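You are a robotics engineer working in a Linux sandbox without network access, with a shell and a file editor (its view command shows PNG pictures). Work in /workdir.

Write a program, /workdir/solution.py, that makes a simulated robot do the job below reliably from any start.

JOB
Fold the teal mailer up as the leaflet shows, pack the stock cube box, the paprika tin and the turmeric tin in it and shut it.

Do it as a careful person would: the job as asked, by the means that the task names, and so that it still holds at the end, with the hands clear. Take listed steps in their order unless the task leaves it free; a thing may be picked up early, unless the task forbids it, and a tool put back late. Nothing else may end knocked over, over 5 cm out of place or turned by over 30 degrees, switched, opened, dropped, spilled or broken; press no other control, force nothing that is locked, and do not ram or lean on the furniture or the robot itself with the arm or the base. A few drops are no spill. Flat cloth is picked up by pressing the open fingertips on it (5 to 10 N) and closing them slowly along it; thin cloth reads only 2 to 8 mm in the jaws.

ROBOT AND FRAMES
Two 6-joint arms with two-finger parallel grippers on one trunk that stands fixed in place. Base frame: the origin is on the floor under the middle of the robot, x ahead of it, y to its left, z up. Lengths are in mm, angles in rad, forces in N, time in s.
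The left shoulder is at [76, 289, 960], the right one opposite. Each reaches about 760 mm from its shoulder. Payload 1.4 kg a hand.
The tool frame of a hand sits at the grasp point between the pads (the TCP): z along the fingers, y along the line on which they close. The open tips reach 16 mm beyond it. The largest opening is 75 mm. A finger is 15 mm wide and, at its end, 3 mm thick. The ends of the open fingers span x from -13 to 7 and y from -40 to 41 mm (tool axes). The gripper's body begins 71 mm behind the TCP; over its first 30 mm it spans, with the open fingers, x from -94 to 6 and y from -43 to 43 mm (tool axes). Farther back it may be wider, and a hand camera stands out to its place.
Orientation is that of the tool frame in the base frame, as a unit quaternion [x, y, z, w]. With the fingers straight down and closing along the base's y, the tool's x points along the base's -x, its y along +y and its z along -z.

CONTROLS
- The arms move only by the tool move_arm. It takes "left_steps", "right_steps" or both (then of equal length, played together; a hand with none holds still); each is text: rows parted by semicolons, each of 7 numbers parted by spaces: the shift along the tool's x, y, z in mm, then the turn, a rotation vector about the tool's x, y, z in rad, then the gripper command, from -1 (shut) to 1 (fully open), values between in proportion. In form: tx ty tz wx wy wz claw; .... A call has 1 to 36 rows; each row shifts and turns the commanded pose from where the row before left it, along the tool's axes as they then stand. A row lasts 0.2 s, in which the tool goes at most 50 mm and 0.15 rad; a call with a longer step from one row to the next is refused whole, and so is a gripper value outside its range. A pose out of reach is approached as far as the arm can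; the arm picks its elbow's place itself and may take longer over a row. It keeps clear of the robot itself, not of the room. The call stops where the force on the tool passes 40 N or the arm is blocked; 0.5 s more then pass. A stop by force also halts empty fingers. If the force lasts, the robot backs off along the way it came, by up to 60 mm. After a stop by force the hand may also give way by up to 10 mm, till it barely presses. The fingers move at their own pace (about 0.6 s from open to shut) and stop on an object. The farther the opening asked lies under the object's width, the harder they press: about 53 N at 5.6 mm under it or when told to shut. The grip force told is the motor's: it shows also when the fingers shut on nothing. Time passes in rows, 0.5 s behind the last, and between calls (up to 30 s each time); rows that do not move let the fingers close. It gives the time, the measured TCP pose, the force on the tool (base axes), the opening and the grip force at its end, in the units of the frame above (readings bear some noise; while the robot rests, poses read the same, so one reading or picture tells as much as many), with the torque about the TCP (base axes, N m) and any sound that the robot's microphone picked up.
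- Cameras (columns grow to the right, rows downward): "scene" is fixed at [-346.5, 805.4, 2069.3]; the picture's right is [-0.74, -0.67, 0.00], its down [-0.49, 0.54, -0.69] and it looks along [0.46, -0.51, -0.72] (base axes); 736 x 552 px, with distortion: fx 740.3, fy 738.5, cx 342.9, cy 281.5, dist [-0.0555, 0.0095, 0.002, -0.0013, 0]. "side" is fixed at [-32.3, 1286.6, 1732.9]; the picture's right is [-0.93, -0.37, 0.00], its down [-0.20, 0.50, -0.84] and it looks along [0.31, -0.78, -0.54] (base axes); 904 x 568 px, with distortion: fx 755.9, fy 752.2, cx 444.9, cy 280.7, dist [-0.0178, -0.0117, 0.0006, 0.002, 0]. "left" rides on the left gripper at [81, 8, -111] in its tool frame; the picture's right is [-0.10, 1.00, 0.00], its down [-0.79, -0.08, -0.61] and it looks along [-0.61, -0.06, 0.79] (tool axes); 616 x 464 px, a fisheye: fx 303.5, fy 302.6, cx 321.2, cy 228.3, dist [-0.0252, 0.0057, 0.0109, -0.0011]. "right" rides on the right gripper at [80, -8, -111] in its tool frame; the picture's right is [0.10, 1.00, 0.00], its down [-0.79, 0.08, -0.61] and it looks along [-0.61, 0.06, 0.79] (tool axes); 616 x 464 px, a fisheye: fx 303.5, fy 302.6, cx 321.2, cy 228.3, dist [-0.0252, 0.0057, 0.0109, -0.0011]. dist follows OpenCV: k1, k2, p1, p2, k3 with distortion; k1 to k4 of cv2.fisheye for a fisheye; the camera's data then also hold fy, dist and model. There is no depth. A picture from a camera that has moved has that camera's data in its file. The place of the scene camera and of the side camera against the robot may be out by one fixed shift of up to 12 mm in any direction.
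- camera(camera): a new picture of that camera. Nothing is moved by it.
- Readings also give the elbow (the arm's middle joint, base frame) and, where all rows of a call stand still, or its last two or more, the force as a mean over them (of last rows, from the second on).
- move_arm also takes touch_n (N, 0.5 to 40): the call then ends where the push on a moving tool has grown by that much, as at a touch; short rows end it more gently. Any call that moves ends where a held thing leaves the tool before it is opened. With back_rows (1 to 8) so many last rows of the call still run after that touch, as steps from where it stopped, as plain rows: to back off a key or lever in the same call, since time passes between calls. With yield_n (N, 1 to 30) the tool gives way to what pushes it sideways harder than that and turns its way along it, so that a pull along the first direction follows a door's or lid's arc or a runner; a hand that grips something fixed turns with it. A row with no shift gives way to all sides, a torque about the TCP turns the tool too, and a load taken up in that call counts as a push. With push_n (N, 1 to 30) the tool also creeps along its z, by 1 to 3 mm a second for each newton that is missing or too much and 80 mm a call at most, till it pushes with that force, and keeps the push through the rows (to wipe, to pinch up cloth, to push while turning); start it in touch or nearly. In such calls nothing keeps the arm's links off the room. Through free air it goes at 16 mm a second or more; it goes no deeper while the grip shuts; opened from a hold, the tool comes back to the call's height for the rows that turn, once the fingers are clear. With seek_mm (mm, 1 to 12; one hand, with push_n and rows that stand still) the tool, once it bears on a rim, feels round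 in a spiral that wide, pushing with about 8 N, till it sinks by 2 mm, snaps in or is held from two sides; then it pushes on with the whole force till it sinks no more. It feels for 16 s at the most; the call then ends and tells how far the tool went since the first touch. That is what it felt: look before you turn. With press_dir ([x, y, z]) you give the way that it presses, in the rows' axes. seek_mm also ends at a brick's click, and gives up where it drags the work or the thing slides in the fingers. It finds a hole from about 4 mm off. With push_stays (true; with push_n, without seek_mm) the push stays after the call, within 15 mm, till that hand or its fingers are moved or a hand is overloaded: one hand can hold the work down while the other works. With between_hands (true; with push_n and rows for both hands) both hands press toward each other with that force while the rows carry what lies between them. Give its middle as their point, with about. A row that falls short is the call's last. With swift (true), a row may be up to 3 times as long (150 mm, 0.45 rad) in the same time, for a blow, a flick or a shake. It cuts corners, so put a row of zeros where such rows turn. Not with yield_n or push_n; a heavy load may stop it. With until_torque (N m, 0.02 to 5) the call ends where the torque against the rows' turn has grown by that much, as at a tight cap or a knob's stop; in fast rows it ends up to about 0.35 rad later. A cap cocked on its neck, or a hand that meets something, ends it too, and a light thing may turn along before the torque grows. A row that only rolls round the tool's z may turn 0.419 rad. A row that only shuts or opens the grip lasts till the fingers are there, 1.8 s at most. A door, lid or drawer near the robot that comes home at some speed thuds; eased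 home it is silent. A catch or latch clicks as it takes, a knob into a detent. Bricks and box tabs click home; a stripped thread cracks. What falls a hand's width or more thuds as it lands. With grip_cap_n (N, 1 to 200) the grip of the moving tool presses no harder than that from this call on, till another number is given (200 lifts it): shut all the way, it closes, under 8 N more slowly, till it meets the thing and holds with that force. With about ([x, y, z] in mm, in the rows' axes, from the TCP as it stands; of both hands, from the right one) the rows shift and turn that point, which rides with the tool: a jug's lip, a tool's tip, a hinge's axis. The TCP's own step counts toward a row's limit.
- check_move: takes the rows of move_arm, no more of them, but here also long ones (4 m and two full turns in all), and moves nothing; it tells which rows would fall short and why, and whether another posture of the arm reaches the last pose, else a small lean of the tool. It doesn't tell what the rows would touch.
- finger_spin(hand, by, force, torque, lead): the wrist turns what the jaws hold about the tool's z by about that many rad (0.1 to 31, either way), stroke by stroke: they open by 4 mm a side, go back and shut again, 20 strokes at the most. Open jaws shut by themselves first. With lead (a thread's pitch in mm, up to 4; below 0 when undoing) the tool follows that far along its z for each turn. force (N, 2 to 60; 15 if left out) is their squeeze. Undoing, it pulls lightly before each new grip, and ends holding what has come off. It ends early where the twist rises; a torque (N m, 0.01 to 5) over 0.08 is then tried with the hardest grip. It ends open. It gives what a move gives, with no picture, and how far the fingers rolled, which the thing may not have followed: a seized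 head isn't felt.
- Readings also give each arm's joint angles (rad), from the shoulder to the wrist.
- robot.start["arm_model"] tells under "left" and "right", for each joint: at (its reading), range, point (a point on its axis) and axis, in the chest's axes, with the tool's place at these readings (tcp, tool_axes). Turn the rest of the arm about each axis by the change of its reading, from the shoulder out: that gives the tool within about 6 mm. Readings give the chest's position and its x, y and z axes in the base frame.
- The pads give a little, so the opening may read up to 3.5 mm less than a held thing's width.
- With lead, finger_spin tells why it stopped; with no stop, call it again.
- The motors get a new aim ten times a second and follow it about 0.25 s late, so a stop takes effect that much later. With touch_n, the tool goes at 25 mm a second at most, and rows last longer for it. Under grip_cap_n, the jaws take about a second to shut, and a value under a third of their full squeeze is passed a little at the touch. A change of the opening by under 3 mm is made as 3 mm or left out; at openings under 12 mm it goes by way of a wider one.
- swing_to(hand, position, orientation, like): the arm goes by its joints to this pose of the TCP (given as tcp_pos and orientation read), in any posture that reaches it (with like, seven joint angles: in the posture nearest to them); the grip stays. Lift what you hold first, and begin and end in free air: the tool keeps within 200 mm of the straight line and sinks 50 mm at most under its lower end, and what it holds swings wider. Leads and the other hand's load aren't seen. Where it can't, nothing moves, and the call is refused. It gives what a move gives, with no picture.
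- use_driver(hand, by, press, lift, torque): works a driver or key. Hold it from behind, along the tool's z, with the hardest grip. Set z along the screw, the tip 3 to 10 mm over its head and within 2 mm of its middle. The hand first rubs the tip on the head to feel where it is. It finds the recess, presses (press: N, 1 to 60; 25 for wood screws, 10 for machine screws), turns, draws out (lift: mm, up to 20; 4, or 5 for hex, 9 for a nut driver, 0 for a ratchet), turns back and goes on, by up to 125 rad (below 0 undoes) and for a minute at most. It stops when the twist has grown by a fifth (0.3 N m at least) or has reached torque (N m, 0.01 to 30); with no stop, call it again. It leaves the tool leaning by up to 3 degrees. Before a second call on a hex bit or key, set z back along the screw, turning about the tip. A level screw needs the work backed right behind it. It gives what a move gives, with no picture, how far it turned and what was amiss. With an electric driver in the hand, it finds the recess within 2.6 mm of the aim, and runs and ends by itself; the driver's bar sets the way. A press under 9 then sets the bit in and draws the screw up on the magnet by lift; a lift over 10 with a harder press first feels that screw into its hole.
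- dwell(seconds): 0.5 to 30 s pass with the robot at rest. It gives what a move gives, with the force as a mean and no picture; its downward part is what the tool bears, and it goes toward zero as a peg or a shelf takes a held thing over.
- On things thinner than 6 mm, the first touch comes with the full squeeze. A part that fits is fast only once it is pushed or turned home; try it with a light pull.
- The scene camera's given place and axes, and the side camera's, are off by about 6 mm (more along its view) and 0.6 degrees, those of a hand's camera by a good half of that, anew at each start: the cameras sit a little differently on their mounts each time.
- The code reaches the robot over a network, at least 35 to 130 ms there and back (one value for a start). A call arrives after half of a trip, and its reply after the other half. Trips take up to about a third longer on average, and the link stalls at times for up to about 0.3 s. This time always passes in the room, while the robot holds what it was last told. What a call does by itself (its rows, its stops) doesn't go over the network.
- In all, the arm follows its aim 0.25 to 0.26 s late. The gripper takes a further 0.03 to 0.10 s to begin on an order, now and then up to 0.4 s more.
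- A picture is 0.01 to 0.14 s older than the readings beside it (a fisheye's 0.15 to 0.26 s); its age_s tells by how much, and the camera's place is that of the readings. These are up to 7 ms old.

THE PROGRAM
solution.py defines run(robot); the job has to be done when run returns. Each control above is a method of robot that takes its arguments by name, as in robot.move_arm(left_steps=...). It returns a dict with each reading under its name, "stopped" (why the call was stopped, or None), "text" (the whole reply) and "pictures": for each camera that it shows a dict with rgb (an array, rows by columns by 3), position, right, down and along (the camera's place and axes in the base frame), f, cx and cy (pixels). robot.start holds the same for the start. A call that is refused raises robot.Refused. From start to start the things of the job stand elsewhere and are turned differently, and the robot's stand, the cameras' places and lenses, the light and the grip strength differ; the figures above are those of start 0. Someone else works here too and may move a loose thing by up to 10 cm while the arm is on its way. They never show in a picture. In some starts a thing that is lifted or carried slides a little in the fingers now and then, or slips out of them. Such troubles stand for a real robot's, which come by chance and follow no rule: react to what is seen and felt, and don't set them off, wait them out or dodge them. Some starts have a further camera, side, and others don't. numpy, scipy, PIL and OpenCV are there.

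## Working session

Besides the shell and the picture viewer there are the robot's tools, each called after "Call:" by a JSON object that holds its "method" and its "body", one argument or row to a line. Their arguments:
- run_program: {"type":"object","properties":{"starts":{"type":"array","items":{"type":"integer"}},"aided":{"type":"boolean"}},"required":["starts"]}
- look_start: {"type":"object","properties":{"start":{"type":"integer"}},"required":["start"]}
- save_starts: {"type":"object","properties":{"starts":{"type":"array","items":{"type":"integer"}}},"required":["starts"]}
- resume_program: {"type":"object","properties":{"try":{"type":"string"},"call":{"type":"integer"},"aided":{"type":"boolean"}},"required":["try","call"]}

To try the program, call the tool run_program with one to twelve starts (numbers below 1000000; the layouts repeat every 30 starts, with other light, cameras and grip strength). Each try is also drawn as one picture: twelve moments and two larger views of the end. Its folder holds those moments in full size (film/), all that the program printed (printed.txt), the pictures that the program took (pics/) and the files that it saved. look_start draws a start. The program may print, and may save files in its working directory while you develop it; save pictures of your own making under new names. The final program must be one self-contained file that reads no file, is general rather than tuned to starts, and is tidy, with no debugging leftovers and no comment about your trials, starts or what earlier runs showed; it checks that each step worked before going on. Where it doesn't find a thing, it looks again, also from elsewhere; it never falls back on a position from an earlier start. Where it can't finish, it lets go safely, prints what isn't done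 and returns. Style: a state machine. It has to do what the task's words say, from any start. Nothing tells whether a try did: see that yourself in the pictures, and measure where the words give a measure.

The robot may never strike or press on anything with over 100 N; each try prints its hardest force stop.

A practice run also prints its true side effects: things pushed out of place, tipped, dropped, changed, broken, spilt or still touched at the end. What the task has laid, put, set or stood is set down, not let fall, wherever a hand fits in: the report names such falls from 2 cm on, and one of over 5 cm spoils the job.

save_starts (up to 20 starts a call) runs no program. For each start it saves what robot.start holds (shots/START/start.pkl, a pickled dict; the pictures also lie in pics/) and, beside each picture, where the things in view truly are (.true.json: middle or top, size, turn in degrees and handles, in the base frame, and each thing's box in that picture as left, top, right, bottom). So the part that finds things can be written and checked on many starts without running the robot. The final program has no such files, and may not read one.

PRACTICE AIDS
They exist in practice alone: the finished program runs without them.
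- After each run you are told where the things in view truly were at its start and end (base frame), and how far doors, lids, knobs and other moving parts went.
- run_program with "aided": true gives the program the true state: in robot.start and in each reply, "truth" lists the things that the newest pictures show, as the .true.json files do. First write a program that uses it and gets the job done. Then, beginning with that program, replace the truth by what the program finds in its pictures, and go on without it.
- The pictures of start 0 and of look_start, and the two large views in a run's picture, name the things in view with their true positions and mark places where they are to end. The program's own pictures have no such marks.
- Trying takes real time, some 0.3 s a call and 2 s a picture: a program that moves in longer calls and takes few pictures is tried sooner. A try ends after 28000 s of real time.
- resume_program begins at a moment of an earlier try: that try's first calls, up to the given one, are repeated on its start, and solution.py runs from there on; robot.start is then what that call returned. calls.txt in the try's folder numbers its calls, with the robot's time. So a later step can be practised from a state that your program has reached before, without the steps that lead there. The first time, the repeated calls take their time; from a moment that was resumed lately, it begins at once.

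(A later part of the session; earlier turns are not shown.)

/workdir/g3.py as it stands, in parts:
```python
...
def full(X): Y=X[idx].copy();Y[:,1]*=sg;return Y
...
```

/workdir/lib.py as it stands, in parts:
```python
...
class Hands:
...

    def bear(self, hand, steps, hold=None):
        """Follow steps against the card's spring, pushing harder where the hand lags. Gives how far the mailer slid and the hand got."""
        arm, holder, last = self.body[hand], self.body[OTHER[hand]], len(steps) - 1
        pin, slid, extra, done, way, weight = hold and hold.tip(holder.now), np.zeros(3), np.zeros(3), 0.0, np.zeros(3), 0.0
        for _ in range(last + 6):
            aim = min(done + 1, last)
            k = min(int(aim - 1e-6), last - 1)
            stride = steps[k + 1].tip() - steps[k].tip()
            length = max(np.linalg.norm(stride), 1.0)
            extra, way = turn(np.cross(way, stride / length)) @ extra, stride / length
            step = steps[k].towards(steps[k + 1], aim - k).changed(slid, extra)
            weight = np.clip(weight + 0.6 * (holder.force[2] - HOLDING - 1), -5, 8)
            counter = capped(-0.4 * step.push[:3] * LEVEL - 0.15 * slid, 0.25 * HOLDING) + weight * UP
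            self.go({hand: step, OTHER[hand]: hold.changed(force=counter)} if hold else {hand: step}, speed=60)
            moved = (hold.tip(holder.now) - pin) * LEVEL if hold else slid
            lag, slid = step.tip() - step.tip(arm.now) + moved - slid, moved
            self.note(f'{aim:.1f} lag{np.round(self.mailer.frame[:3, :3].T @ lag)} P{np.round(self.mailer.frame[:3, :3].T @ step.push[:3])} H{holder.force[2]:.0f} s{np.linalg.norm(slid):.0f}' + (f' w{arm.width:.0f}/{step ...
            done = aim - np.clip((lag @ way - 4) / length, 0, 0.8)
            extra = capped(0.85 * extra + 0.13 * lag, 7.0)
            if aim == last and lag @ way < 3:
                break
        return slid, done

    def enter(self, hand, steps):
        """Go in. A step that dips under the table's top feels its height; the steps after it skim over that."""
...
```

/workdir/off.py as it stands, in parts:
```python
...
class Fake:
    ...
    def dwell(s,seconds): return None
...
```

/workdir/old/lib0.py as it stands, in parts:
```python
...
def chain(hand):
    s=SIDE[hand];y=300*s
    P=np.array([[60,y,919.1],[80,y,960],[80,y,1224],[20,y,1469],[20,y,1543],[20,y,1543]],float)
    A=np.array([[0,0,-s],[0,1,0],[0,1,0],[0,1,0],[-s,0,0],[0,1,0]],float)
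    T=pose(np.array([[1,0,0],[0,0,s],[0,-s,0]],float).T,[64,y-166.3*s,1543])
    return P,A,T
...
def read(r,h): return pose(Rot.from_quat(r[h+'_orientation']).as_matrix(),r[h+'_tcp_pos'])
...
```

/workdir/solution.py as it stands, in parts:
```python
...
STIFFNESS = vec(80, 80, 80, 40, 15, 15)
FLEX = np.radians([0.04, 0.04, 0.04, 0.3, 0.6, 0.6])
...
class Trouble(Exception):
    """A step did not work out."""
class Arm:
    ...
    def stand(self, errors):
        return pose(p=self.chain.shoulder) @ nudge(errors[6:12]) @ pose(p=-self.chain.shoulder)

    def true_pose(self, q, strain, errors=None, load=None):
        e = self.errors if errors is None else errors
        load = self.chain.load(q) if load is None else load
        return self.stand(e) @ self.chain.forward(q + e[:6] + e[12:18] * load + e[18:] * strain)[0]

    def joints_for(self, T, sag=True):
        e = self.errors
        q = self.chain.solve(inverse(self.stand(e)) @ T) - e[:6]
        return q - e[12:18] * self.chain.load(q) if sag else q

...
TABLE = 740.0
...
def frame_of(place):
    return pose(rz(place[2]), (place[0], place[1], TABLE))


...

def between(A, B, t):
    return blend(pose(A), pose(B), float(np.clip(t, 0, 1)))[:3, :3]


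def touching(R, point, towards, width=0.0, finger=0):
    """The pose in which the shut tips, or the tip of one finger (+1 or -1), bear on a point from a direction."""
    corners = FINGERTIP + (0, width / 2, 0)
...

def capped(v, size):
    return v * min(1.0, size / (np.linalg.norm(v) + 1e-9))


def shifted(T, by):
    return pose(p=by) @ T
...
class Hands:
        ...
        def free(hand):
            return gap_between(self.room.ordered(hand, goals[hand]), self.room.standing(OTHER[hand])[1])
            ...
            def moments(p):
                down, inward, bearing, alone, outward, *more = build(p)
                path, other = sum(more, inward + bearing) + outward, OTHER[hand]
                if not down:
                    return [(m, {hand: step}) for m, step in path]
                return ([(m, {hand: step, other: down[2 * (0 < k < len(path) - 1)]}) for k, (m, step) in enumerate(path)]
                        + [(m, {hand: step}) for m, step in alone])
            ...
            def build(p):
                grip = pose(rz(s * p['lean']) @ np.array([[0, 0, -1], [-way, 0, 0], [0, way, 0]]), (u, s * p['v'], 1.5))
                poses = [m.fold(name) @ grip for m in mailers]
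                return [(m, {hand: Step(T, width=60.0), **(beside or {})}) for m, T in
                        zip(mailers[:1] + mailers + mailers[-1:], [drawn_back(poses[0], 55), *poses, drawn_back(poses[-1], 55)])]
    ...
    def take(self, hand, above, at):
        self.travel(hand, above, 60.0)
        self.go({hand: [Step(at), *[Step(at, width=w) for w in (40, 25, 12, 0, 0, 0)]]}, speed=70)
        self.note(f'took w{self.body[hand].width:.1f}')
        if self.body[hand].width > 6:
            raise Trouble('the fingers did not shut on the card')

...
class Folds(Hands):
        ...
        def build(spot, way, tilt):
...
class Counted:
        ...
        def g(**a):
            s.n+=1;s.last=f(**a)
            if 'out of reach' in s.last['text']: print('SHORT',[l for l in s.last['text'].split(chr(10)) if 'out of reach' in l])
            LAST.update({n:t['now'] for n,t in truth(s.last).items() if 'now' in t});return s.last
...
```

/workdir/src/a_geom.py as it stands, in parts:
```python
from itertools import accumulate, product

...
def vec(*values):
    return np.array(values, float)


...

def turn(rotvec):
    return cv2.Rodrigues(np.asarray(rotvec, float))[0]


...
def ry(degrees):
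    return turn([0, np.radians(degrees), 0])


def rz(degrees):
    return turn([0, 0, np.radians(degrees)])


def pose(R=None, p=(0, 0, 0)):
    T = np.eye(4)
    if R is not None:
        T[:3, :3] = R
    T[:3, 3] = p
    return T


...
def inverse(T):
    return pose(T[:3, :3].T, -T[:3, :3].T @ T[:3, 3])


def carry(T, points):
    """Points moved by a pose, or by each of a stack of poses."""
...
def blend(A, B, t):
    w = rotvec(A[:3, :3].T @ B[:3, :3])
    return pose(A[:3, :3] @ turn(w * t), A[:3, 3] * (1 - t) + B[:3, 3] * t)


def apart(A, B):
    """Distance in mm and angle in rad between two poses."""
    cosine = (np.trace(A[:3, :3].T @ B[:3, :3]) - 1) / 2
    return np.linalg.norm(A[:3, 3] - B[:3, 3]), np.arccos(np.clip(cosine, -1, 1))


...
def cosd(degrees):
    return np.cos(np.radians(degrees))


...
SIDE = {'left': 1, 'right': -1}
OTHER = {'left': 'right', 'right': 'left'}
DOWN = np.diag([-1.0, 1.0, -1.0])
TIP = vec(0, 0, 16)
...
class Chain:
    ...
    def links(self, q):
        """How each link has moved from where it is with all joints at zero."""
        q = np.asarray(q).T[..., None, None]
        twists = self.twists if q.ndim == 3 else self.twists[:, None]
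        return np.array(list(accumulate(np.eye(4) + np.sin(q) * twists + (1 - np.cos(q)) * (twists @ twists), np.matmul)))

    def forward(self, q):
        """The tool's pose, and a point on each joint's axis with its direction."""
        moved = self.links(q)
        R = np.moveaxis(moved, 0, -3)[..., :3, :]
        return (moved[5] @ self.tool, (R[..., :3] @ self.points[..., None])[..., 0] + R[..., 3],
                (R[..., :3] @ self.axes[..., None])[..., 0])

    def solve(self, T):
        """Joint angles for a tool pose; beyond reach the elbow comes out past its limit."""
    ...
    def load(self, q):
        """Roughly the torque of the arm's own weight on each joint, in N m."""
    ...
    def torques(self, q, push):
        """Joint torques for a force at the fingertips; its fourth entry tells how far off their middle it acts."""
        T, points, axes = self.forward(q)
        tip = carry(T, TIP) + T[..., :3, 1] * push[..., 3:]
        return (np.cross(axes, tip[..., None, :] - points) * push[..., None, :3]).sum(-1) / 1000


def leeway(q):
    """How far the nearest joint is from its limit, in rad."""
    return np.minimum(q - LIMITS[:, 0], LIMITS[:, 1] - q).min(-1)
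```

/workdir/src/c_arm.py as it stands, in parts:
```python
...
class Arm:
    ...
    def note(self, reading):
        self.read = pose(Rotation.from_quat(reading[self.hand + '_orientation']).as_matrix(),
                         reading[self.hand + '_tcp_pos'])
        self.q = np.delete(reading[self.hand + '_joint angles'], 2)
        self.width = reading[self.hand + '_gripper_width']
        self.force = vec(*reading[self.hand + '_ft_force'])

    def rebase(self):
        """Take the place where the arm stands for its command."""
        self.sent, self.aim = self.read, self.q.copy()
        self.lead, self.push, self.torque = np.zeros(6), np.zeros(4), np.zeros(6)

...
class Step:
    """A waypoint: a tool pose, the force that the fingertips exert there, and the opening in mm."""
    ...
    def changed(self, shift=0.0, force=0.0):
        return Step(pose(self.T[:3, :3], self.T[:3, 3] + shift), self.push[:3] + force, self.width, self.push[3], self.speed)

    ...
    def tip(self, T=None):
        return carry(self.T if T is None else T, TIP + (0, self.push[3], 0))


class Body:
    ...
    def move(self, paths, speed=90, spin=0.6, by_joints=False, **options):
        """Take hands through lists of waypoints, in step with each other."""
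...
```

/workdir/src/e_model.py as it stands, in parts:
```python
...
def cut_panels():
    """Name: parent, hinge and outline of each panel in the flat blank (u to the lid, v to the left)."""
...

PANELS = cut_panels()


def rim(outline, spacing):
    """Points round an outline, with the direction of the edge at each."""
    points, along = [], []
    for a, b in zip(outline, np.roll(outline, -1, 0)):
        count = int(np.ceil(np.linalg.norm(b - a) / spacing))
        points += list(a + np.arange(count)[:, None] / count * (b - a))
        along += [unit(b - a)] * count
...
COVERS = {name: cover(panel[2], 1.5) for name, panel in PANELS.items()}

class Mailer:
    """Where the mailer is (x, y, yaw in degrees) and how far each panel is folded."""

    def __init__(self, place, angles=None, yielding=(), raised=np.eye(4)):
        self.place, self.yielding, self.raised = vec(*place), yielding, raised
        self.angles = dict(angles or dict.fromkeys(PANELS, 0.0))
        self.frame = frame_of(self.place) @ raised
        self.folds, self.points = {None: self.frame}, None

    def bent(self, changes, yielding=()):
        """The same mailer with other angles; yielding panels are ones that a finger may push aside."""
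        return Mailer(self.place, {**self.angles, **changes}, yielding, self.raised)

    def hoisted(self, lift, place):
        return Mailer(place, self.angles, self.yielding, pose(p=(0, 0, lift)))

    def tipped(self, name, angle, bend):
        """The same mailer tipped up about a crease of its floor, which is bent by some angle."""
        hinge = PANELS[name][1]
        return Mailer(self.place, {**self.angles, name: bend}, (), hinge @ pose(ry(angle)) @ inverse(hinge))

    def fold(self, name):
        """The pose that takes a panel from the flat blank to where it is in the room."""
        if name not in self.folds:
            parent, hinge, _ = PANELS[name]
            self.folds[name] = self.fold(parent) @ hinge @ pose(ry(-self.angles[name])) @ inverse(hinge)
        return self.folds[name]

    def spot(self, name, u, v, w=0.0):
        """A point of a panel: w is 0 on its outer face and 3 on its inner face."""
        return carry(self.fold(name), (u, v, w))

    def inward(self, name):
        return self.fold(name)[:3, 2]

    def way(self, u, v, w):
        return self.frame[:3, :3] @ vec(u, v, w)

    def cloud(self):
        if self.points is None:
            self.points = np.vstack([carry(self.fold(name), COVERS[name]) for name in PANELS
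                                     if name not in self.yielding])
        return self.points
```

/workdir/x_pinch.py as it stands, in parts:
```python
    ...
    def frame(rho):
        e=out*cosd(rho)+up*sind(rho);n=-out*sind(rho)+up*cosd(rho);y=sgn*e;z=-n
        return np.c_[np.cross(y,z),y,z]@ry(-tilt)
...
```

View /tmp/g.png

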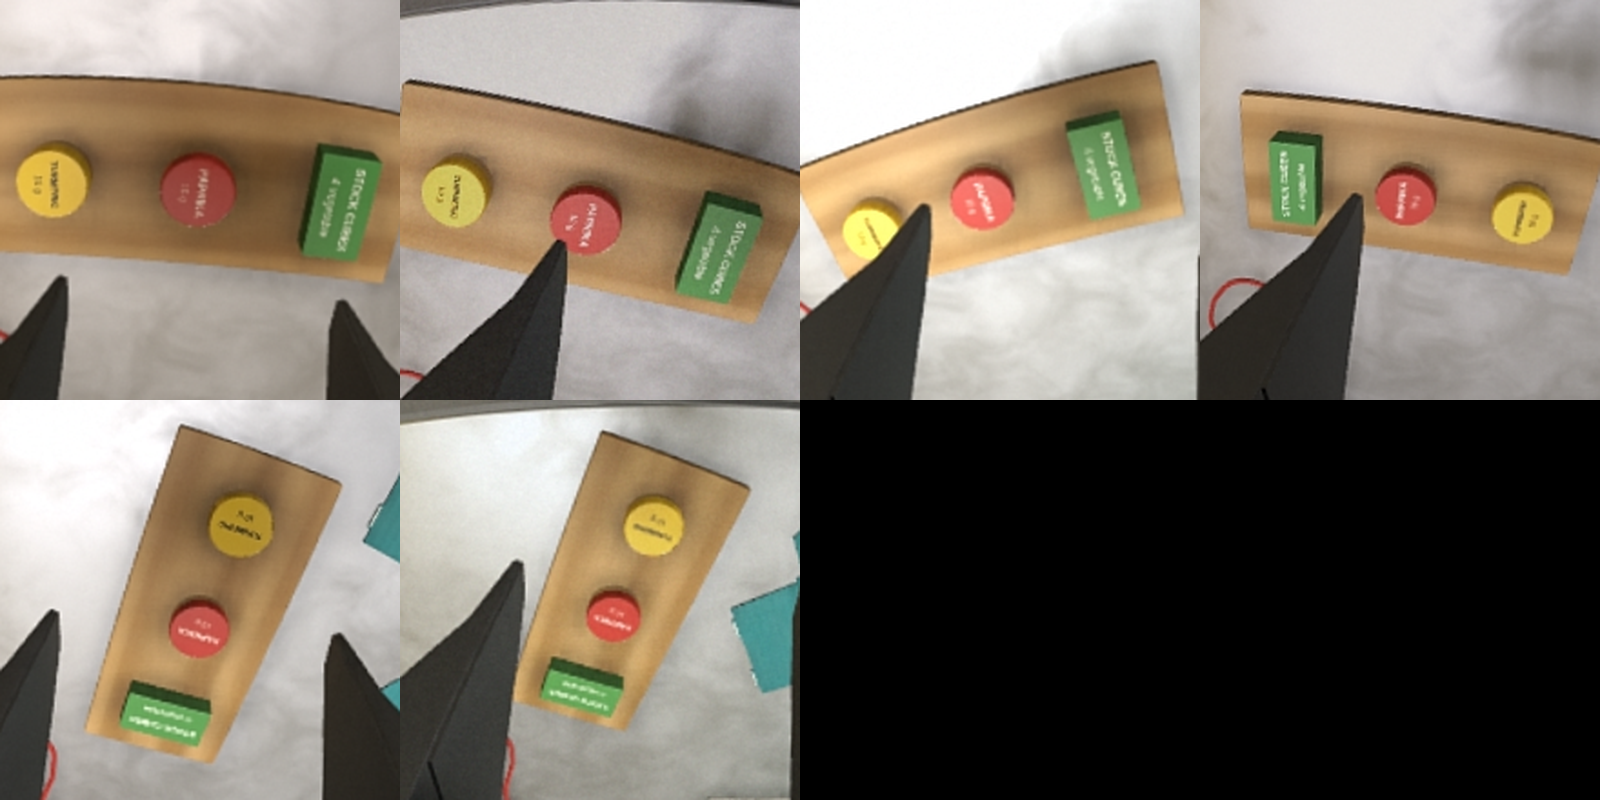

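```bash
cd /workdir && grep -n "pinch_up(\|j.drag(" runs/03[3-5]*/solution.py runs/018*/solution.py | grep -v def | cut -c1-220; grep -h -E "pinch|STATE|plan drag" runs/035*/printed.txt runs/018*/printed.txt | cut -c1-200
cat > src/f_room.py <<'EOF'


# ---------------------------------------------------------------- keeping clear

def block(xs, ys, zs):
    return list(product(xs, ys, zs))


def faces(corners):
    return np.unique(ConvexHull(corners).equations.round(4), axis=0)


FINGERTIP = np.array(block((-5, 6), (0, 3), (16,)), float)
FINGER = np.vstack([FINGERTIP, block((-33, 6), (0, 10), (-21,)), block((-75, 6), (0, 26), (-62,)), block((-75, 6), (0, 26), (-71,))])
PALM = np.array(block((-94, -60, -27, 6), (-43, 0, 43), (-56, -101)), float)
CAMERA = np.array(block((74, 102), (-20, 0, 20), (-95, -138)) + block((0,), (-8, 8), (-117, -130)), float)
SOLIDS = [faces(FINGER), faces(PALM), faces(CAMERA)]
FINGER_SKIN = np.vstack([FINGER[k:k + 4] + t * (FINGER[k + 4:k + 8] - FINGER[k:k + 4]) for k in (0, 4) for t in (0.25, 0.5, 0.75, 1)])
FINGER_BALLS = np.array([(4, 1, 18, 5), (5, 10, -21, 5), (-33, 10, -17, 5), (-4, 27, -62, 5),
                         (-62, 17, -47, 6), (-93, 18, -58, 5)], float)
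HAND_BALLS = np.array([(x, s * y, z, r) for s in (-1, 1) for x, y, z, r in
                       ((1, 38, -80, 4), (-93, 32, -79, 7), (-40, 42, -89, 6), (-22, 12, -86, 26), (-66, 12, -86, 26))]
                      + [(90, 0, -126, 18), (86, 0, -102, 9), (48, 0, -123, 9), (17, 0, -124, 8),
                         (-45, 0, -122, 32), (-45, 0, -157, 32)], float)
WRIST_BALLS = np.array([(17, 7, 1538, 41), (-46, 1, 1541, 36), (13, 0, 1482, 47)], float)
FOREARM_BALLS = np.array([(15, -6, 1467, 44), (31, -3, 1422, 28), (28, 0, 1390, 30), (28, 0, 1360, 31),
                          (33, -10, 1310, 34), (38, -30, 1266, 40)], float)
UPPER_BALLS = np.array([(80, 0, 960, 48), (78, 0, 1011, 48), (80, 4, 1075, 48), (86, 4, 1132, 47), (75, 28, 1237, 88)], float)
RADII = np.concatenate([b[:, 3] for b in (UPPER_BALLS, FINGER_BALLS, FINGER_BALLS, HAND_BALLS, WRIST_BALLS, FOREARM_BALLS)])
TRUNK_FRONT, TRUNK_HIGH = 161.0, 867.0
CLEARANCE = vec(2, 8, 14, 16, 18, 18, 14, 8)
EXCUSED, REGAINED = vec(0.5, 0.5, 0.5, 0.1, 0.05, 0.05, 0.5, 0.5), vec(30, 30, 30, 40, 50, 50, 30, 30)


def on_hand(T, width, finger, body):
    """Points of both fingers and of the hand's body, for a stack of poses and openings."""
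    local = np.vstack([finger, finger * (1, -1, 1), body])
    side = np.r_[np.ones(len(finger)), -np.ones(len(finger)), np.zeros(len(body))]
    return carry(T, local) + (width[:, None] * side / 2)[..., None] * T[:, None, :3, 1]


def balls(chain, q, width):
    """Centres of the balls that stand for an arm and its hand, for a stack of joint angles and openings."""
    moved = chain.links(q)
    upper, wrist, forearm = (carry(moved[link], (part[:, :3] + (0, 300, 0)) * (1, chain.side, 1))
                             for link, part in ((1, UPPER_BALLS), (3, WRIST_BALLS), (2, FOREARM_BALLS)))
    return np.concatenate([upper, on_hand(moved[5] @ chain.tool, width, FINGER_BALLS[:, :3], HAND_BALLS[:, :3]), wrist, forearm], 1)


def distances(a, b):
    squares = (a * a).sum(-1)[..., None] + (b * b).sum(-1)[..., None, :] - 2 * a @ b.swapaxes(-1, -2)
    return np.sqrt(np.maximum(squares, 0))


def gap_between(a, b):
    return (distances(a, b) - RADII[:, None] - RADII).min((-1, -2))


def gap_to_points(T, width, points, ease):
    """The hand's distance from points; near the fingertips, which are meant to touch, it counts as more."""
    P = T[:3, :3].T @ (points - T[:3, 3]).T
    P = P[:, (np.abs(P[1]) < 85) & (np.abs(P[0]) < 125) & (P[2] < 40) & (P[2] > -165)]
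    if not P.size:
        return 25.0
    Q = np.array([P[0], np.abs(P[1]) - width / 2, P[2]])
    gaps = [(F[:, :3] @ X + F[:, 3:]).max(0) for X, F in zip((Q, P, P), SOLIDS)]
    gaps[0] += np.maximum(0, ease * (1 - np.sqrt(Q[0] ** 2 + Q[1] ** 2 + (Q[2] - TIP[2]) ** 2) / 32))
    return min(g.min() for g in gaps)


def outside(a, b):
    """Signed distance from a square corner, given the distances from its two sides."""
    return np.hypot(np.maximum(a, 0), np.maximum(b, 0)) + np.minimum(np.maximum(a, b), 0)


def gap_to_trunk(centres):
    return (outside(centres[..., 0] - TRUNK_FRONT, centres[..., 2] - TRUNK_HIGH) - RADII).min(-1) - 4


class Thing:
    """An upright prism: the pose of its middle, its half sizes, and a radius by which its outline is rounded out."""

    def __init__(self, T, half, radius=0.0):
        self.T, self.half, self.radius = T, vec(*half), radius

    def at(self, T):
        return Thing(T, self.half, self.radius)

    def gap(self, points):
        d = np.abs((points - self.T[:3, 3]) @ self.T[:3, :3]) - self.half
        return outside(outside(d[..., 0], d[..., 1]) - self.radius, d[..., 2])


class Room:
    """What the arms have to keep clear of: the leaflet beyond far, the table from its edge on, and the things on it."""

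    def __init__(self, body):
        self.body = body
        self.edge, self.far = 0.0, 900.0
        self.things = []

    def gaps(self, hand, T, q, width, mailers, ease):
        """For a stack of poses the margins in mm (joint limits, trunk, leaflet, table, mailer, things), and the arm's balls."""
        centres = balls(self.body[hand].chain, q, width)
        card = [min(gap_to_points(T[k], width[k], m.cloud, ease) - 1.5, (distances(centres[k, -11:], m.tall) - RADII[-11:, None]).min(initial=25))
                for k, m in enumerate(mailers)]
        skin = on_hand(T, width, np.vstack([FINGERTIP, FINGER_SKIN]), np.vstack([PALM, CAMERA]))
        things = np.min([thing.gap(skin).min(1) for thing in self.things] + [np.full(len(T), 25.0)], 0)
        leaflet = (self.far + 0.4 * (centres[..., 2] - TABLE) - centres[..., 0] - RADII).min(1) + 5
        table = on_hand(T, width, FINGER[4:], np.vstack([PALM, CAMERA]))[..., 2].min(1) - TABLE
        return np.c_[120 * leeway(q), gap_to_trunk(centres), leaflet, table, card, things], centres

    def ordered(self, hand, steps):
        """The arm's balls at the poses that are commanded for steps, which is what the robot's own guard goes by."""
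        arm = self.body[hand]
        q = arm.joints_for(np.array([step.T for step in steps]), False)
        q = q + arm.chain.torques(q, np.array([step.push for step in steps])) * (1 / STIFFNESS + FLEX)
        return balls(arm.chain, q, np.array([step.width for step in steps]))

    def standing(self, hand):
        """The balls of an arm at rest: where it is, and where it is commanded to be."""
        arm = self.body[hand]
        return balls(arm.chain, np.array([arm.aim, arm.chain.solve(arm.sent)]), np.full(2, arm.width))

    def berth(self, mailer):
        """How well the mailer lies: on the table, and clear of the leaflet and of the things that are not in it."""
        if mailer.berth is None:
            points = mailer.cloud[::2]
            mailer.berth = min([mailer.place[0] - self.edge - 20, self.far + 8 - points[:, 0].max()] +
                               [thing.gap(points).min() for thing in self.things if not mailer.holds(thing.T[:3, 3])])
        return mailer.berth

    def margins(self, moments):
        """A row of margins for each moment, which is a mailer and the steps that one hand or both are at."""
        out, both, arms = np.full((len(moments), 16), 25.0), [len(steps) == 2 for _, steps in moments], []
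        for column, hand in zip((0, 7), SIDE):
            rows = [k for k, (_, steps) in enumerate(moments) if hand in steps]
            if rows:
                steps = [moments[k][1][hand] for k in rows]
                T, width = np.array([step.T for step in steps]), np.array([step.width for step in steps])
                gaps, centres = self.gaps(hand, T, self.body[hand].joints_for(T, False), width, [moments[k][0] for k in rows], 20.0)
                orders, tips = self.ordered(hand, steps), carry(T, TIP)
                gaps[:, 1] = np.minimum(gaps[:, 1], gap_to_trunk(orders))
                pressing = (np.array([step.push[2] for step in steps]) < -4) & (tips[:, 2] < TABLE + 15)
                out[rows, column:column + 7] = np.c_[gaps, np.where(pressing, tips[:, 0] - self.edge - 4, 25)]
                arms.append(np.array([centres, orders])[:, np.take(both, rows)])
        if any(both):
            out[both, 14] = gap_between(*arms).min(0) - 8
        out[:, 15] = [self.berth(mailer) for mailer, _ in moments]
        return out

    def best(self, build, free, rounds=8):
        """Choose free values, given as (usual, spread), so that the moments built from them keep clear.
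        Gives a cost, the least margin and the values."""
        usual, spread = np.array(list(free.values()), float).T

        def tried(x):
            margins = self.margins(list(build(dict(zip(free, usual + spread * x)))))
            tight = np.maximum(0, 14 - margins.ravel()) / 7
            return np.r_[x * np.sqrt(0.25 + x * x / 4), tight * (0.25 + 0.5 * tight) * (4 / (3 + len(margins))) ** 0.5], margins.min()
        x, damping = np.zeros(len(free)), 0.3
        misfit, margin = tried(x)
        for _ in range(rounds):
            if misfit @ misfit < 0.3:
                break
            slopes = np.array([tried(x + dx)[0] - misfit for dx in np.eye(len(x)) * 0.04]) / 0.04
            before = misfit @ misfit
            for _ in range(5):
                trial = x - capped(np.linalg.solve(slopes @ slopes.T + damping * np.eye(len(x)), slopes @ misfit), 1.5)
                found = tried(trial)
                if found[0] @ found[0] < before:
                    x, (misfit, margin), damping = trial, found, damping / 2.5
                    break
                damping *= 5
            if misfit @ misfit > 0.96 * before:
                break
        return misfit @ misfit, margin, dict(zip(free, usual + spread * x))

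    def route(self, hand, goal, width, mailer):
        """Poses by which a hand gets to a goal, moving by its joints: trees grow from both ends till they meet."""
        arm, other, rng = self.body[hand], self.standing(OTHER[hand]), np.random.default_rng(0)
        ends = np.array([arm.aim, arm.joints_for(goal)])
        sag = [end - arm.joints_for(arm.true_pose(end, np.zeros(6)), False) for end in ends]

        def placed(q):
            return arm.true_pose(q, np.zeros(6))

        def margins(q):
            T, found = arm.stand(arm.errors) @ arm.chain.forward(q + arm.errors[:6] - np.mean(sag, 0))[0], []
            for opening in {round(width / 4) * 4, round(arm.width / 4) * 4}:
                gaps, centres = self.gaps(hand, T, q, np.full(len(q), opening), [mailer] * len(q), 0.0)
                found.append(np.c_[gaps, gap_between(centres[:, None], other) - 6])
            return np.min(found, 0)
        at_ends = margins(ends) - 2

        def reach(a, b):
            count = 1 + int(np.abs(b - a).max() / 0.05)
            for first in range(0, count, 12):
                q = a + (b - a) * np.arange(first + 1, min(first + 12, count) + 1)[:, None] / count
                eased = [least + REGAINED * np.maximum(0, np.abs(q - end).max(1)[:, None] - EXCUSED) for end, least in zip(ends, at_ends)]
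                blocked = (margins(q) < np.minimum(CLEARANCE, np.minimum(*eased))).any(1)
                if blocked.any():
                    return (first + blocked.argmax()) / count
            return 1.0
        trees, path = ([[ends[0]]], [[ends[1]]]), list(ends) if reach(*ends) == 1 else None
        for attempt in range(0 if path else 900):
            k = attempt % 2
            branch = trees[k][int(len(trees[k]) * rng.random() ** 0.6)]
            T = placed(branch[-1])
            R = between(T[:3, :3], placed(ends[1 - k])[:3, :3], rng.uniform(-0.5, 0.6))
            q = arm.joints_for(pose(R, T[:3, 3] + rng.normal(size=3) * 70 + (0, 40 * SIDE[hand], 40)))
            if len(branch) == 1 and attempt % 6 < 4:
                q = arm.joints_for(pose(T[:3, :3], T[:3, 3] + rng.normal(size=3) * 15 + rng.random(2) @ [-90 * T[:3, 2], (0, 0, 90)]))
            q = branch[-1] + reach(branch[-1], q) * (q - branch[-1])
            if np.abs(q - branch[-1]).max() > 0.08:
                trees[k].append(branch + [q])
                near = min(trees[1 - k], key=lambda way: np.linalg.norm(way[-1] - q))
                if reach(q, near[-1]) == 1:
                    path = (branch + [q] + near[::-1])[::1 - 2 * k]
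                    break
        if path is None:
            raise Trouble(f'no clear way for the {hand} hand')
        vias, i = [], 0
        while i < len(path) - 1:
            i = next(n for n in range(len(path) - 1, i, -1) if n == i + 1 or reach(path[i], path[n]) == 1)
            vias.append(placed(path[i]))
        return vias[:-1] + [goal]
EOF
python3 - <<'EOF'
s=open('/workdir/src/e_model.py').read()
i=s.index('class Mailer:')
s=s[:i]+'''class Mailer:
    """Where the mailer is (x, y, yaw in degrees) and how far each panel is folded."""

    def __init__(self, place, angles=None, yielding=(), raised=np.eye(4)):
        self.place, self.yielding, self.raised = vec(*place), yielding, raised
        self.angles = dict(angles or dict.fromkeys(PANELS, 0.0))
        self.frame = frame_of(self.place) @ raised
        self.folds, self.variants, self.berth = {None: self.frame}, {}, None

    def variant(self, place, changes, yielding, raised):
        key = (tuple(place), tuple(changes.items()), yielding, raised.tobytes())
        if key not in self.variants:
            self.variants[key] = Mailer(place, {**self.angles, **changes}, yielding, raised)
        return self.variants[key]

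    def bent(self, changes, yielding=()):
        """The same mailer with other angles; yielding panels are ones that a finger may push aside."""
        return self.variant(self.place, changes, yielding, self.raised)

    def moved(self, place, lift=0.0):
        return self.variant(place, {}, self.yielding, pose(p=(0, 0, lift)))

    def tipped(self, name, angle):
        """The same mailer tipped up about a crease of its floor, with the panel beyond it left on the table."""
        hinge = PANELS[name][1]
        return self.variant(self.place, {name: angle}, (), hinge @ pose(ry(angle)) @ inverse(hinge))

    def fold(self, name):
        """The pose that takes a panel from the flat blank to where it is in the room."""
        if name not in self.folds:
            self.folds[name] = self.fold(PANELS[name][0]) @ creased(name, self.angles[name])
        return self.folds[name]

    def spot(self, name, u, v, w=0.0):
        """A point of a panel: w is 0 on its outer face and 3 on its inner face."""
        return carry(self.fold(name), (u, v, w))

    def inward(self, name):
        return self.fold(name)[:3, 2]

    def way(self, u, v, w):
        return self.frame[:3, :3] @ vec(u, v, w)

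    def holds(self, point):
        u, v, w = carry(inverse(self.frame), point)
        return abs(u) < 52 and abs(v) < 85 and w < 55

    @cached_property
    def cloud(self):
        return np.vstack([carry(self.fold(name), COVERS[name]) for name in PANELS if name not in self.yielding])

    @cached_property
    def tall(self):
        return self.cloud[::3][self.cloud[::3, 2] > TABLE + 45]
'''
s=s.replace('''PANELS = cut_panels()
''','''PANELS = cut_panels()


@lru_cache(4096)
def creased(name, angle):
    """How a panel is moved against its parent when their crease is folded by an angle."""
    hinge = PANELS[name][1]
    return hinge @ pose(ry(-angle)) @ inverse(hinge)
''')
open('/workdir/src/e_model.py','w').write(s)
s=open('/workdir/src/a_geom.py').read()
s=s.replace('from itertools import accumulate','from functools import cached_property, lru_cache\nfrom itertools import accumulate')
s=s.replace('''def turn(rotvec):''','''def capped(v, size):
    return v * min(1.0, size / (np.linalg.norm(v) + 1e-9))


def turn(rotvec):''')
s=s.replace('''def apart(A, B):''','''def between(A, B, t):
    """The orientation part of the way from one to another."""
    return blend(pose(A), pose(B), float(np.clip(t, 0, 1)))[:3, :3]


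def apart(A, B):''')
open('/workdir/src/a_geom.py','w').write(s)
EOF
python3 --version
```

```text
runs/033_start11/solution.py:1127:        print(N,F);j.pinch_up(['left'],'front',(-59,35),58,10,21,5,press=N,squeeze=F);j.note('set');flatten('left','front',-100,35)
runs/033_start11/solution.py:1129:        print(N,F);j.pinch_up(['left'],'left inner',(0,163),59.3,10,36,3,hinge_of='left top',press=N,squeeze=F);j.note('set');flatten('left','',0,205)
runs/033_start11/solution.py:1131:        print(N,F);j.pinch_up(['left'],'left wing',(187,87),49,15,36,3,press=N,squeeze=F);j.note('set')
runs/034_start11/solution.py:1128:    h=j.pinch_up(['left'],'front',(-59,35),58,10,23,5);j.rest(h);j.sync();j.save('set')
runs/035_start11/solution.py:1124:    h=j.pinch_up(['left'],'left wing',(187,87),49,44,4);j.rest(h);j.note('set');j.sync(['side']);j.save('wing')
runs/035_start11/solution.py:1126:    h=j.pinch_up(['left'],'front',(-59,35),58,23,5);j.rest(h);j.sync();j.save('set')
STATE (375.7,95.6,-6.6) 
   pinch left wing left 1 20 6.0 M(376,95,742,-7,t0)  
STATE (375.5,96.3,-6.7) wL=18
STATE (376.5,96.1,-7.1) B=76 wL=18
   pinch front left -1 0 7.0 M(377,96,742,-7,t0)  
STATE (372.3,96.8,-6.8) F=5 B=76 wL=18
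STATE (378.9,102.2,-9.2) F=79 B=76 eLF=-1 eRF=-1 wL=18
    pinch_lift(b,'left',M,(187,87,0),(0,1,0),48,10,1,15,45,rep)
  File "solution.py", line 557, in pinch_lift
Python 3.13.15
```

```bash
cd /workdir && cat > src/g_hands.py <<'EOF'


# ---------------------------------------------------------------- working with the hands

UP = vec(0, 0, 1)
LEVEL = vec(1, 1, 0)
HOLDING = 14.0
GRIP = 25.0
EASY, WORTH_MOVING, TIGHTEST = 5.0, 4.0, -7.0


class Misplaced(Exception):
    """The mailer lies badly for a step. The argument is a better place."""


def attitude(mailer, heading, back, left):
    """A hand that points down, is turned by a heading and then leans to the mailer's back and left."""
    return mailer.frame[:3, :3] @ turn(np.radians([-left, back, 0])) @ rz(heading) @ DOWN


def touching(R, point, towards, width=0.0, finger=0):
    """The pose in which the shut tips, or the tip of one finger (+1 or -1), bear on a point from a direction."""
    corners = FINGERTIP + (0, width / 2, 0)
    corners = (corners * (1, finger, 1) if finger else np.vstack([corners, corners * (1, -1, 1)])) @ R.T
    middle = corners.mean(0)
    return pose(R, point - middle - towards * ((corners - middle) @ towards).max())


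def beneath(T, mailer, name):
    """The pose of a shut hand, lowered away from a panel till the panel's edge just lies on the fingers."""
    points = carry(mailer.fold(name), COVERS[name] - (0, 0, 1.5))
    for _ in range(12):
        gap = gap_to_points(T, 0.0, points, 0.0)
        if gap > -0.3:
            break
        T = shifted(T, 1.1 * gap * mailer.inward(name))
    return T


def edgewise(lean, facing):
    """A hand that points along a panel's -u, turned in the panel's plane, with a finger on either face."""
    return rz(lean) @ np.array([[0, 0, -1], [-facing, 0, 0], [0, facing, 0]])


def astride(mailer, name, r, along, lean, tilt, facing, gap, push=(0, 0, 0)):
    """The step that has one fingertip on a folding panel, r from its crease, and the other a gap behind its parent."""
    parent, hinge, _ = PANELS[name]
    F, point = mailer.fold(parent) @ hinge, carry(mailer.fold(name) @ hinge, (r, along, -1.5))
    R = F[:3, :3] @ ry(lean) @ edgewise(0, facing) @ ry(-tilt)
    width = np.clip(((point - F[:3, 3]) @ F[:3, 2] + 1.5 + gap) / cosd(lean), 0, 75)
    return Step(touching(R, point, mailer.inward(name), width, facing), push, width, facing * width / 2)


def lowest(T, width):
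    """The height of the lowest corner of the fingertips."""
    corners = FINGERTIP + (0, width / 2, 0)
    return carry(T, np.vstack([corners, corners * (1, -1, 1)]))[:, 2].min()


def shifted(T, by):
    return pose(p=by) @ T


def about(T, axis, degrees):
    """The turn about an axis through the origin of a pose."""
    return pose(turn(np.radians(degrees) * axis), T[:3, 3]) @ pose(p=-T[:3, 3])


def drawn_back(T, mm):
    return T @ pose(p=(0, 0, -mm))


def holder(hand, heading, back, out, spread=(35, 15, 15)):
    """Free values for the attitude of a hand that holds something down."""
    s = SIDE[hand]
    return dict(zip(('hold heading', 'hold back', 'hold left'), zip((s * heading, back, s * out), spread)))


def holding(m, p, u, v, w=3.0):
    """Steps that bring the shut tips down on a spot: above it, just over it, and pressing."""
    T = touching(attitude(m, p['hold heading'], p['hold back'], p['hold left']), m.spot('floor', u, v, w), -UP)
    return [Step(shifted(drawn_back(T, 50), 8 * UP), width=0.0), Step(shifted(T, 4 * UP), width=0.0, speed=70),
            Step(T, -HOLDING * UP, width=0.0, speed=25)]


def by_flap(hand, facing, p, mailers):
    """Steps of a hand that takes the flap: clear of it, holding it in each pose of the mailer, and clear again."""
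    grip = pose(edgewise(SIDE[hand] * p['grip lean'], facing), (261, SIDE[hand] * p['grip v'], 1.5))
    poses = [m.fold('flap') @ grip for m in mailers]
    return [Step(T, width=width) for T, width in zip([drawn_back(poses[0], 55), *poses, drawn_back(poses[-1], 55)],
                                                     [56.0, 56.0] + [0.0] * (len(poses) - 2) + [56.0, 56.0])]


class Script:
    """The path of a working hand by phases, each a list of (mailer, step), and the steps of the hand that holds."""

    def __init__(self, hand, hold, inward, bearing, outward, alone=(), finish=()):
        self.hand, self.hold, self.alone, self.finish = hand, hold, alone, finish
        self.inward, self.bearing, self.outward = inward, bearing, outward

    def __iter__(self):
        path = [*self.inward, *self.bearing, *self.finish, *self.outward]
        for k, (m, step) in enumerate(path):
            yield m, {self.hand: step, **({OTHER[self.hand]: self.hold[2 * (0 < k < len(path) - 1)]} if self.hold else {})}
        for m, step in self.alone:
            yield m, {self.hand: step}


class Hands:
    """Planned moves of the two hands round the mailer."""

    def __init__(self, body):
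        self.body, self.room, self.mailer = body, Room(body), None
        self.may_move = True

    def go(self, paths, **options):
        """Follow paths to their ends; card that slips from between the fingers is no reason to stop."""
        if not self.body.move(paths, **options):
            raise Trouble('a hand met something: ' + self.body.reading['stopped'])

    def follow(self, hand, vias, width):
        self.go({hand: [Step(T, width=width) for T in vias + vias[-1:]]}, speed=170, spin=0.6, by_joints=True, grip_cap_n=GRIP)

    def travel(self, hand, goal, width):
        vias = self.room.route(hand, goal, width, self.mailer)
        self.follow(hand, vias, width)
        return vias

    def rest(self, hand):
        s = SIDE[hand]
        place = vec(290, s * max(s * self.mailer.place[1] + 270, 230), 950)
        return self.travel(hand, pose(rz(-45 * s) @ ry(-5) @ DOWN, place), 0.0)

    def in_way(self, hand, steps):
        """How near the other arm stands to where these steps take a hand."""
        return gap_between(self.room.ordered(hand, steps), self.room.standing(OTHER[hand])[1]).min()

    def arrive(self, goals):
        """Take hands to their steps, first the one whose place is free."""
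        order = sorted(goals, key=lambda hand: -min(self.in_way(hand, [goals[hand]]), 40))
        if self.in_way(order[0], [goals[order[0]]]) < 14:
            self.rest(OTHER[order[0]])
        for hand in order:
            try:
                self.travel(hand, goals[hand].T, goals[hand].width)
            except Blocked:
                self.rest(OTHER[hand])
                self.travel(hand, goals[hand].T, goals[hand].width)
                if hand != order[0]:
                    self.travel(order[0], goals[order[0]].T, goals[order[0]].width)

    def make_room(self, hand, steps):
        if self.in_way(hand, steps) < 25:
            self.rest(OTHER[hand])

    def back_off(self):
        """Let go of whatever card the fingers hold, and draw both hands back along their fingers."""
        for hand in sorted(SIDE, key=lambda hand: -self.body[hand].push[2]):
            arm = self.body[hand]
            arm.rebase()
            T, width = arm.now, min(75.0, arm.width + 20) * (arm.width > 1.2)
            if gap_to_points(T, arm.width, np.vstack([self.mailer.cloud, T[:3, 3] * LEVEL + TABLE * UP]), 0.0) < 22:
                for out, up in ((70, 15), (45, 5), (0, 45), (20, 0)):
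                    try:
                        self.go({hand: [Step(T, width=width)] * 3 + [Step(shifted(drawn_back(T, out), up * UP))]}, speed=60)
                        break
                    except Trouble:
                        T = arm.now

    def plan(self, ways, home=None):
        """The best of several ways, each a builder of moments with its free values. Near home the step is easiest."""
        m = self.mailer

        def search(placing, first=None):
            found = []
            for build, free in ways:
                def made(p):
                    return build(m.moved([p[key] for key in placing]) if placing else m, p)
                cost, margin, p = self.room.best(made, {**free, **placing}, first)
                found.append((cost, margin, p, made(p)))
                if cost < EASY:
                    break
            return min(found, key=lambda way: way[0])
        cost, margin, p, moments = search({})
        self.moments = list(moments)
        self.note(f'plan {cost:.1f} m{margin:.1f} ' + ' '.join(f'{v:.0f}' for v in p.values()))
        if home is not None and self.may_move and cost > EASY + WORTH_MOVING:
            placing = dict(zip(('x', 'y', 'yaw'), zip(home, (60, 120, 30))))
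            there = search(placing)
            if there[0] > 2 * EASY:
                there = min(there, search(placing, dict(zip(placing, m.place))), key=lambda way: way[0])
            self.note(f'plan there {there[0]:.1f} m{there[1]:.1f} ' + ' '.join(f'{v:.0f}' for v in there[2].values()))
            if 1.2 * there[0] + WORTH_MOVING < cost:
                raise Misplaced(vec(*(there[2][key] for key in placing)))
        if margin < TIGHTEST:
            raise Trouble('there is no room for the hands')
        return moments

    def confirm(self, hands):
        pass

    def take(self, hand, T):
        self.go({hand: [Step(T), *[Step(T, width=w) for w in (40, 25, 12, 0, 0, 0)]]}, speed=70)
        self.note(f'took w{self.body[hand].width:.1f}')
        if not 1.0 < self.body[hand].width < 6:
            raise Trouble('the fingers did not shut on the card')

    def release(self, hand, at, above):
        self.go({hand: [Step(at), Step(at), *[Step(at, width=w) for w in (15, 40, 56, 56)], Step(above, speed=90)]}, speed=30, spin=0.2)

    def carry_to(self, place):
        """Take the mailer by its flap to another place, or as far towards it as one hand can."""
        m, grip = self.mailer, {'grip lean': (25, 25), 'grip v': (15, 22)}

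        def way(hand, facing, goal):
            def build(m, p):
                stops = [m, *(m.moved(m.place + t * (goal - m.place), 8) for t in (0, 0.33, 0.67, 1)), m.moved(goal)]
                return [(stop, {hand: step}) for stop, step in zip(stops[:1] + stops + stops[-1:], by_flap(hand, facing, p, stops))]
            return build, grip
        hands = sorted(SIDE, key=lambda hand: -SIDE[hand] * (m.place[1] + place[1]))
        moments = self.plan_towards(place, lambda goal: [way(hand, facing * SIDE[hand], goal) for facing in (1, -1) for hand in hands])
        hand, steps = next(iter(moments[0][1])), [step for _, steps in moments for step in steps.values()]
        self.make_room(hand, steps)
        self.arrive({hand: steps[0]})
        self.confirm([hand])
        self.take(hand, steps[1].T)
        self.go({hand: steps[2:-2]}, speed=60, spin=0.25)
        self.note('carried')
        self.release(hand, steps[-2].T, steps[-1].T)
        self.mailer = Mailer(moments[-1][0].place, m.angles)

    def plan_towards(self, place, ways):
        for share in (1, 0.6, 0.3):
            try:
                moments = self.plan(ways(self.mailer.place + share * (place - self.mailer.place)))
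            except Trouble:
                continue
            if self.room.margins(moments).min() > -2 or share < 0.5:
                return moments
        raise Trouble('the mailer cannot be moved')

    def fold(self, script, finish):
        """One hand holds the mailer; the other goes in, bears on the card, dwells and comes out.
        For a last stretch that the bearing hand does alone, the holding hand steps out of the card's way."""
        hand, other, down, alone, outward = script.hand, OTHER[script.hand], script.hold, script.alone, script.outward
        inward, bearing = script.inward, script.bearing
        self.arrive({other: down[0], hand: inward[0][1]})
        self.confirm([hand, other])
        self.go({other: down[1:]})
        table = self.enter(hand, [step for _, step in inward[1:]])
        slid, reached = self.bear(hand, [step.changed(table) for _, step in inward[-1:] + bearing], down[2])
        down, alone = [step.changed(slid) for step in down], [step.changed(slid) for _, step in alone]
        if reached < len(bearing) - 1.5:
            way_in = (inward[:1] + bearing)[int(reached)::-1]
            alone, outward = [], [(m, Step(step.T, width=step.width)) for m, step in way_in]
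            finish = 0.5
        if alone:
            self.mailer = Mailer(self.mailer.place + slid, bearing[-1][0].angles)
            self.go({hand: alone[0]})
            self.go({other: down[1::-1]})
            self.note('let go')
            vias = self.rest(other)
            self.bear(hand, alone)
        if callable(finish):
            slid = finish(hand, down[2]) - bearing[-1][1].tip()
        else:
            self.body.dwell(finish)
        self.note('held')
        if alone:
            self.bear(hand, [step.changed(force=-0.7 * step.push[:3]) for step in alone[::-1]])
            self.follow(other, vias[-2::-1] + [down[0].T], 0.0)
            self.go({other: down[1:]})
            self.note('back')
        self.go({hand: [step.changed(slid) for _, step in outward], other: down[2]}, speed=70)
        self.go({other: down[1::-1]})
        self.mailer = Mailer(outward[-1][0].place + slid * LEVEL, outward[-1][0].angles)

    def fold_alone(self, script, seconds):
        """One hand goes in, bears on the card, dwells and comes out; the mailer's own footing takes the load."""
        hand = script.hand
        self.make_room(hand, [steps[hand] for _, steps in script])
        self.arrive({hand: script.inward[0][1]})
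        self.confirm([hand])
        self.go({hand: [step for _, step in script.inward[1:]]}, speed=60)
        self.bear(hand, [step for _, step in script.inward[-1:] + script.bearing])
        self.body.dwell(seconds)
        self.note('held')
        self.go({hand: [step for _, step in script.outward]}, speed=60)
        self.mailer = Mailer(self.mailer.place, script.outward[-1][0].angles)

EOF
python3 - <<'EOF'
old=open('/workdir/old/src_ctx8/g_hands.py').read()
open('/workdir/src/g_hands.py','a').write(old[old.index('    def bear(self'):])
s=open('/workdir/src/f_room.py').read()
s=s.replace("def best(self, build, free, rounds=8):","def best(self, build, free, first=None, rounds=8):")
s=s.replace("x, damping = np.zeros(len(free)), 0.3","x, damping = ([(first or {}).get(key, value[0]) for key, value in free.items()] - usual) / spread, 0.3")
s=s.replace("raise Trouble(f'no clear way","raise Blocked(f'no clear way")
s=s.replace('''class Thing:''','''class Blocked(Trouble):
    """A hand finds no way to a place."""


class Thing:''')
open('/workdir/src/f_room.py','w').write(s)
EOF
grep -h -o "stopped in row.*" runs/079*/printed.txt | head -2; grep -n -i "left the tool" -r runs/0[5-7]*/calls.txt | head -3; head -3 runs/082*/calls.txt; tail -3 runs/082*/calls.txt | cut -c1-200
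```

```text
stopped in row 1 (left hand): the held thing left the tool; 
stopped in row 6 (left hand): the held thing left the tool; 
1 1.6 s move_arm
2 3.3 s move_arm
3 3.4 s camera
607 1155.8 s camera
608 1155.9 s camera
609 1155.9 s camera
```

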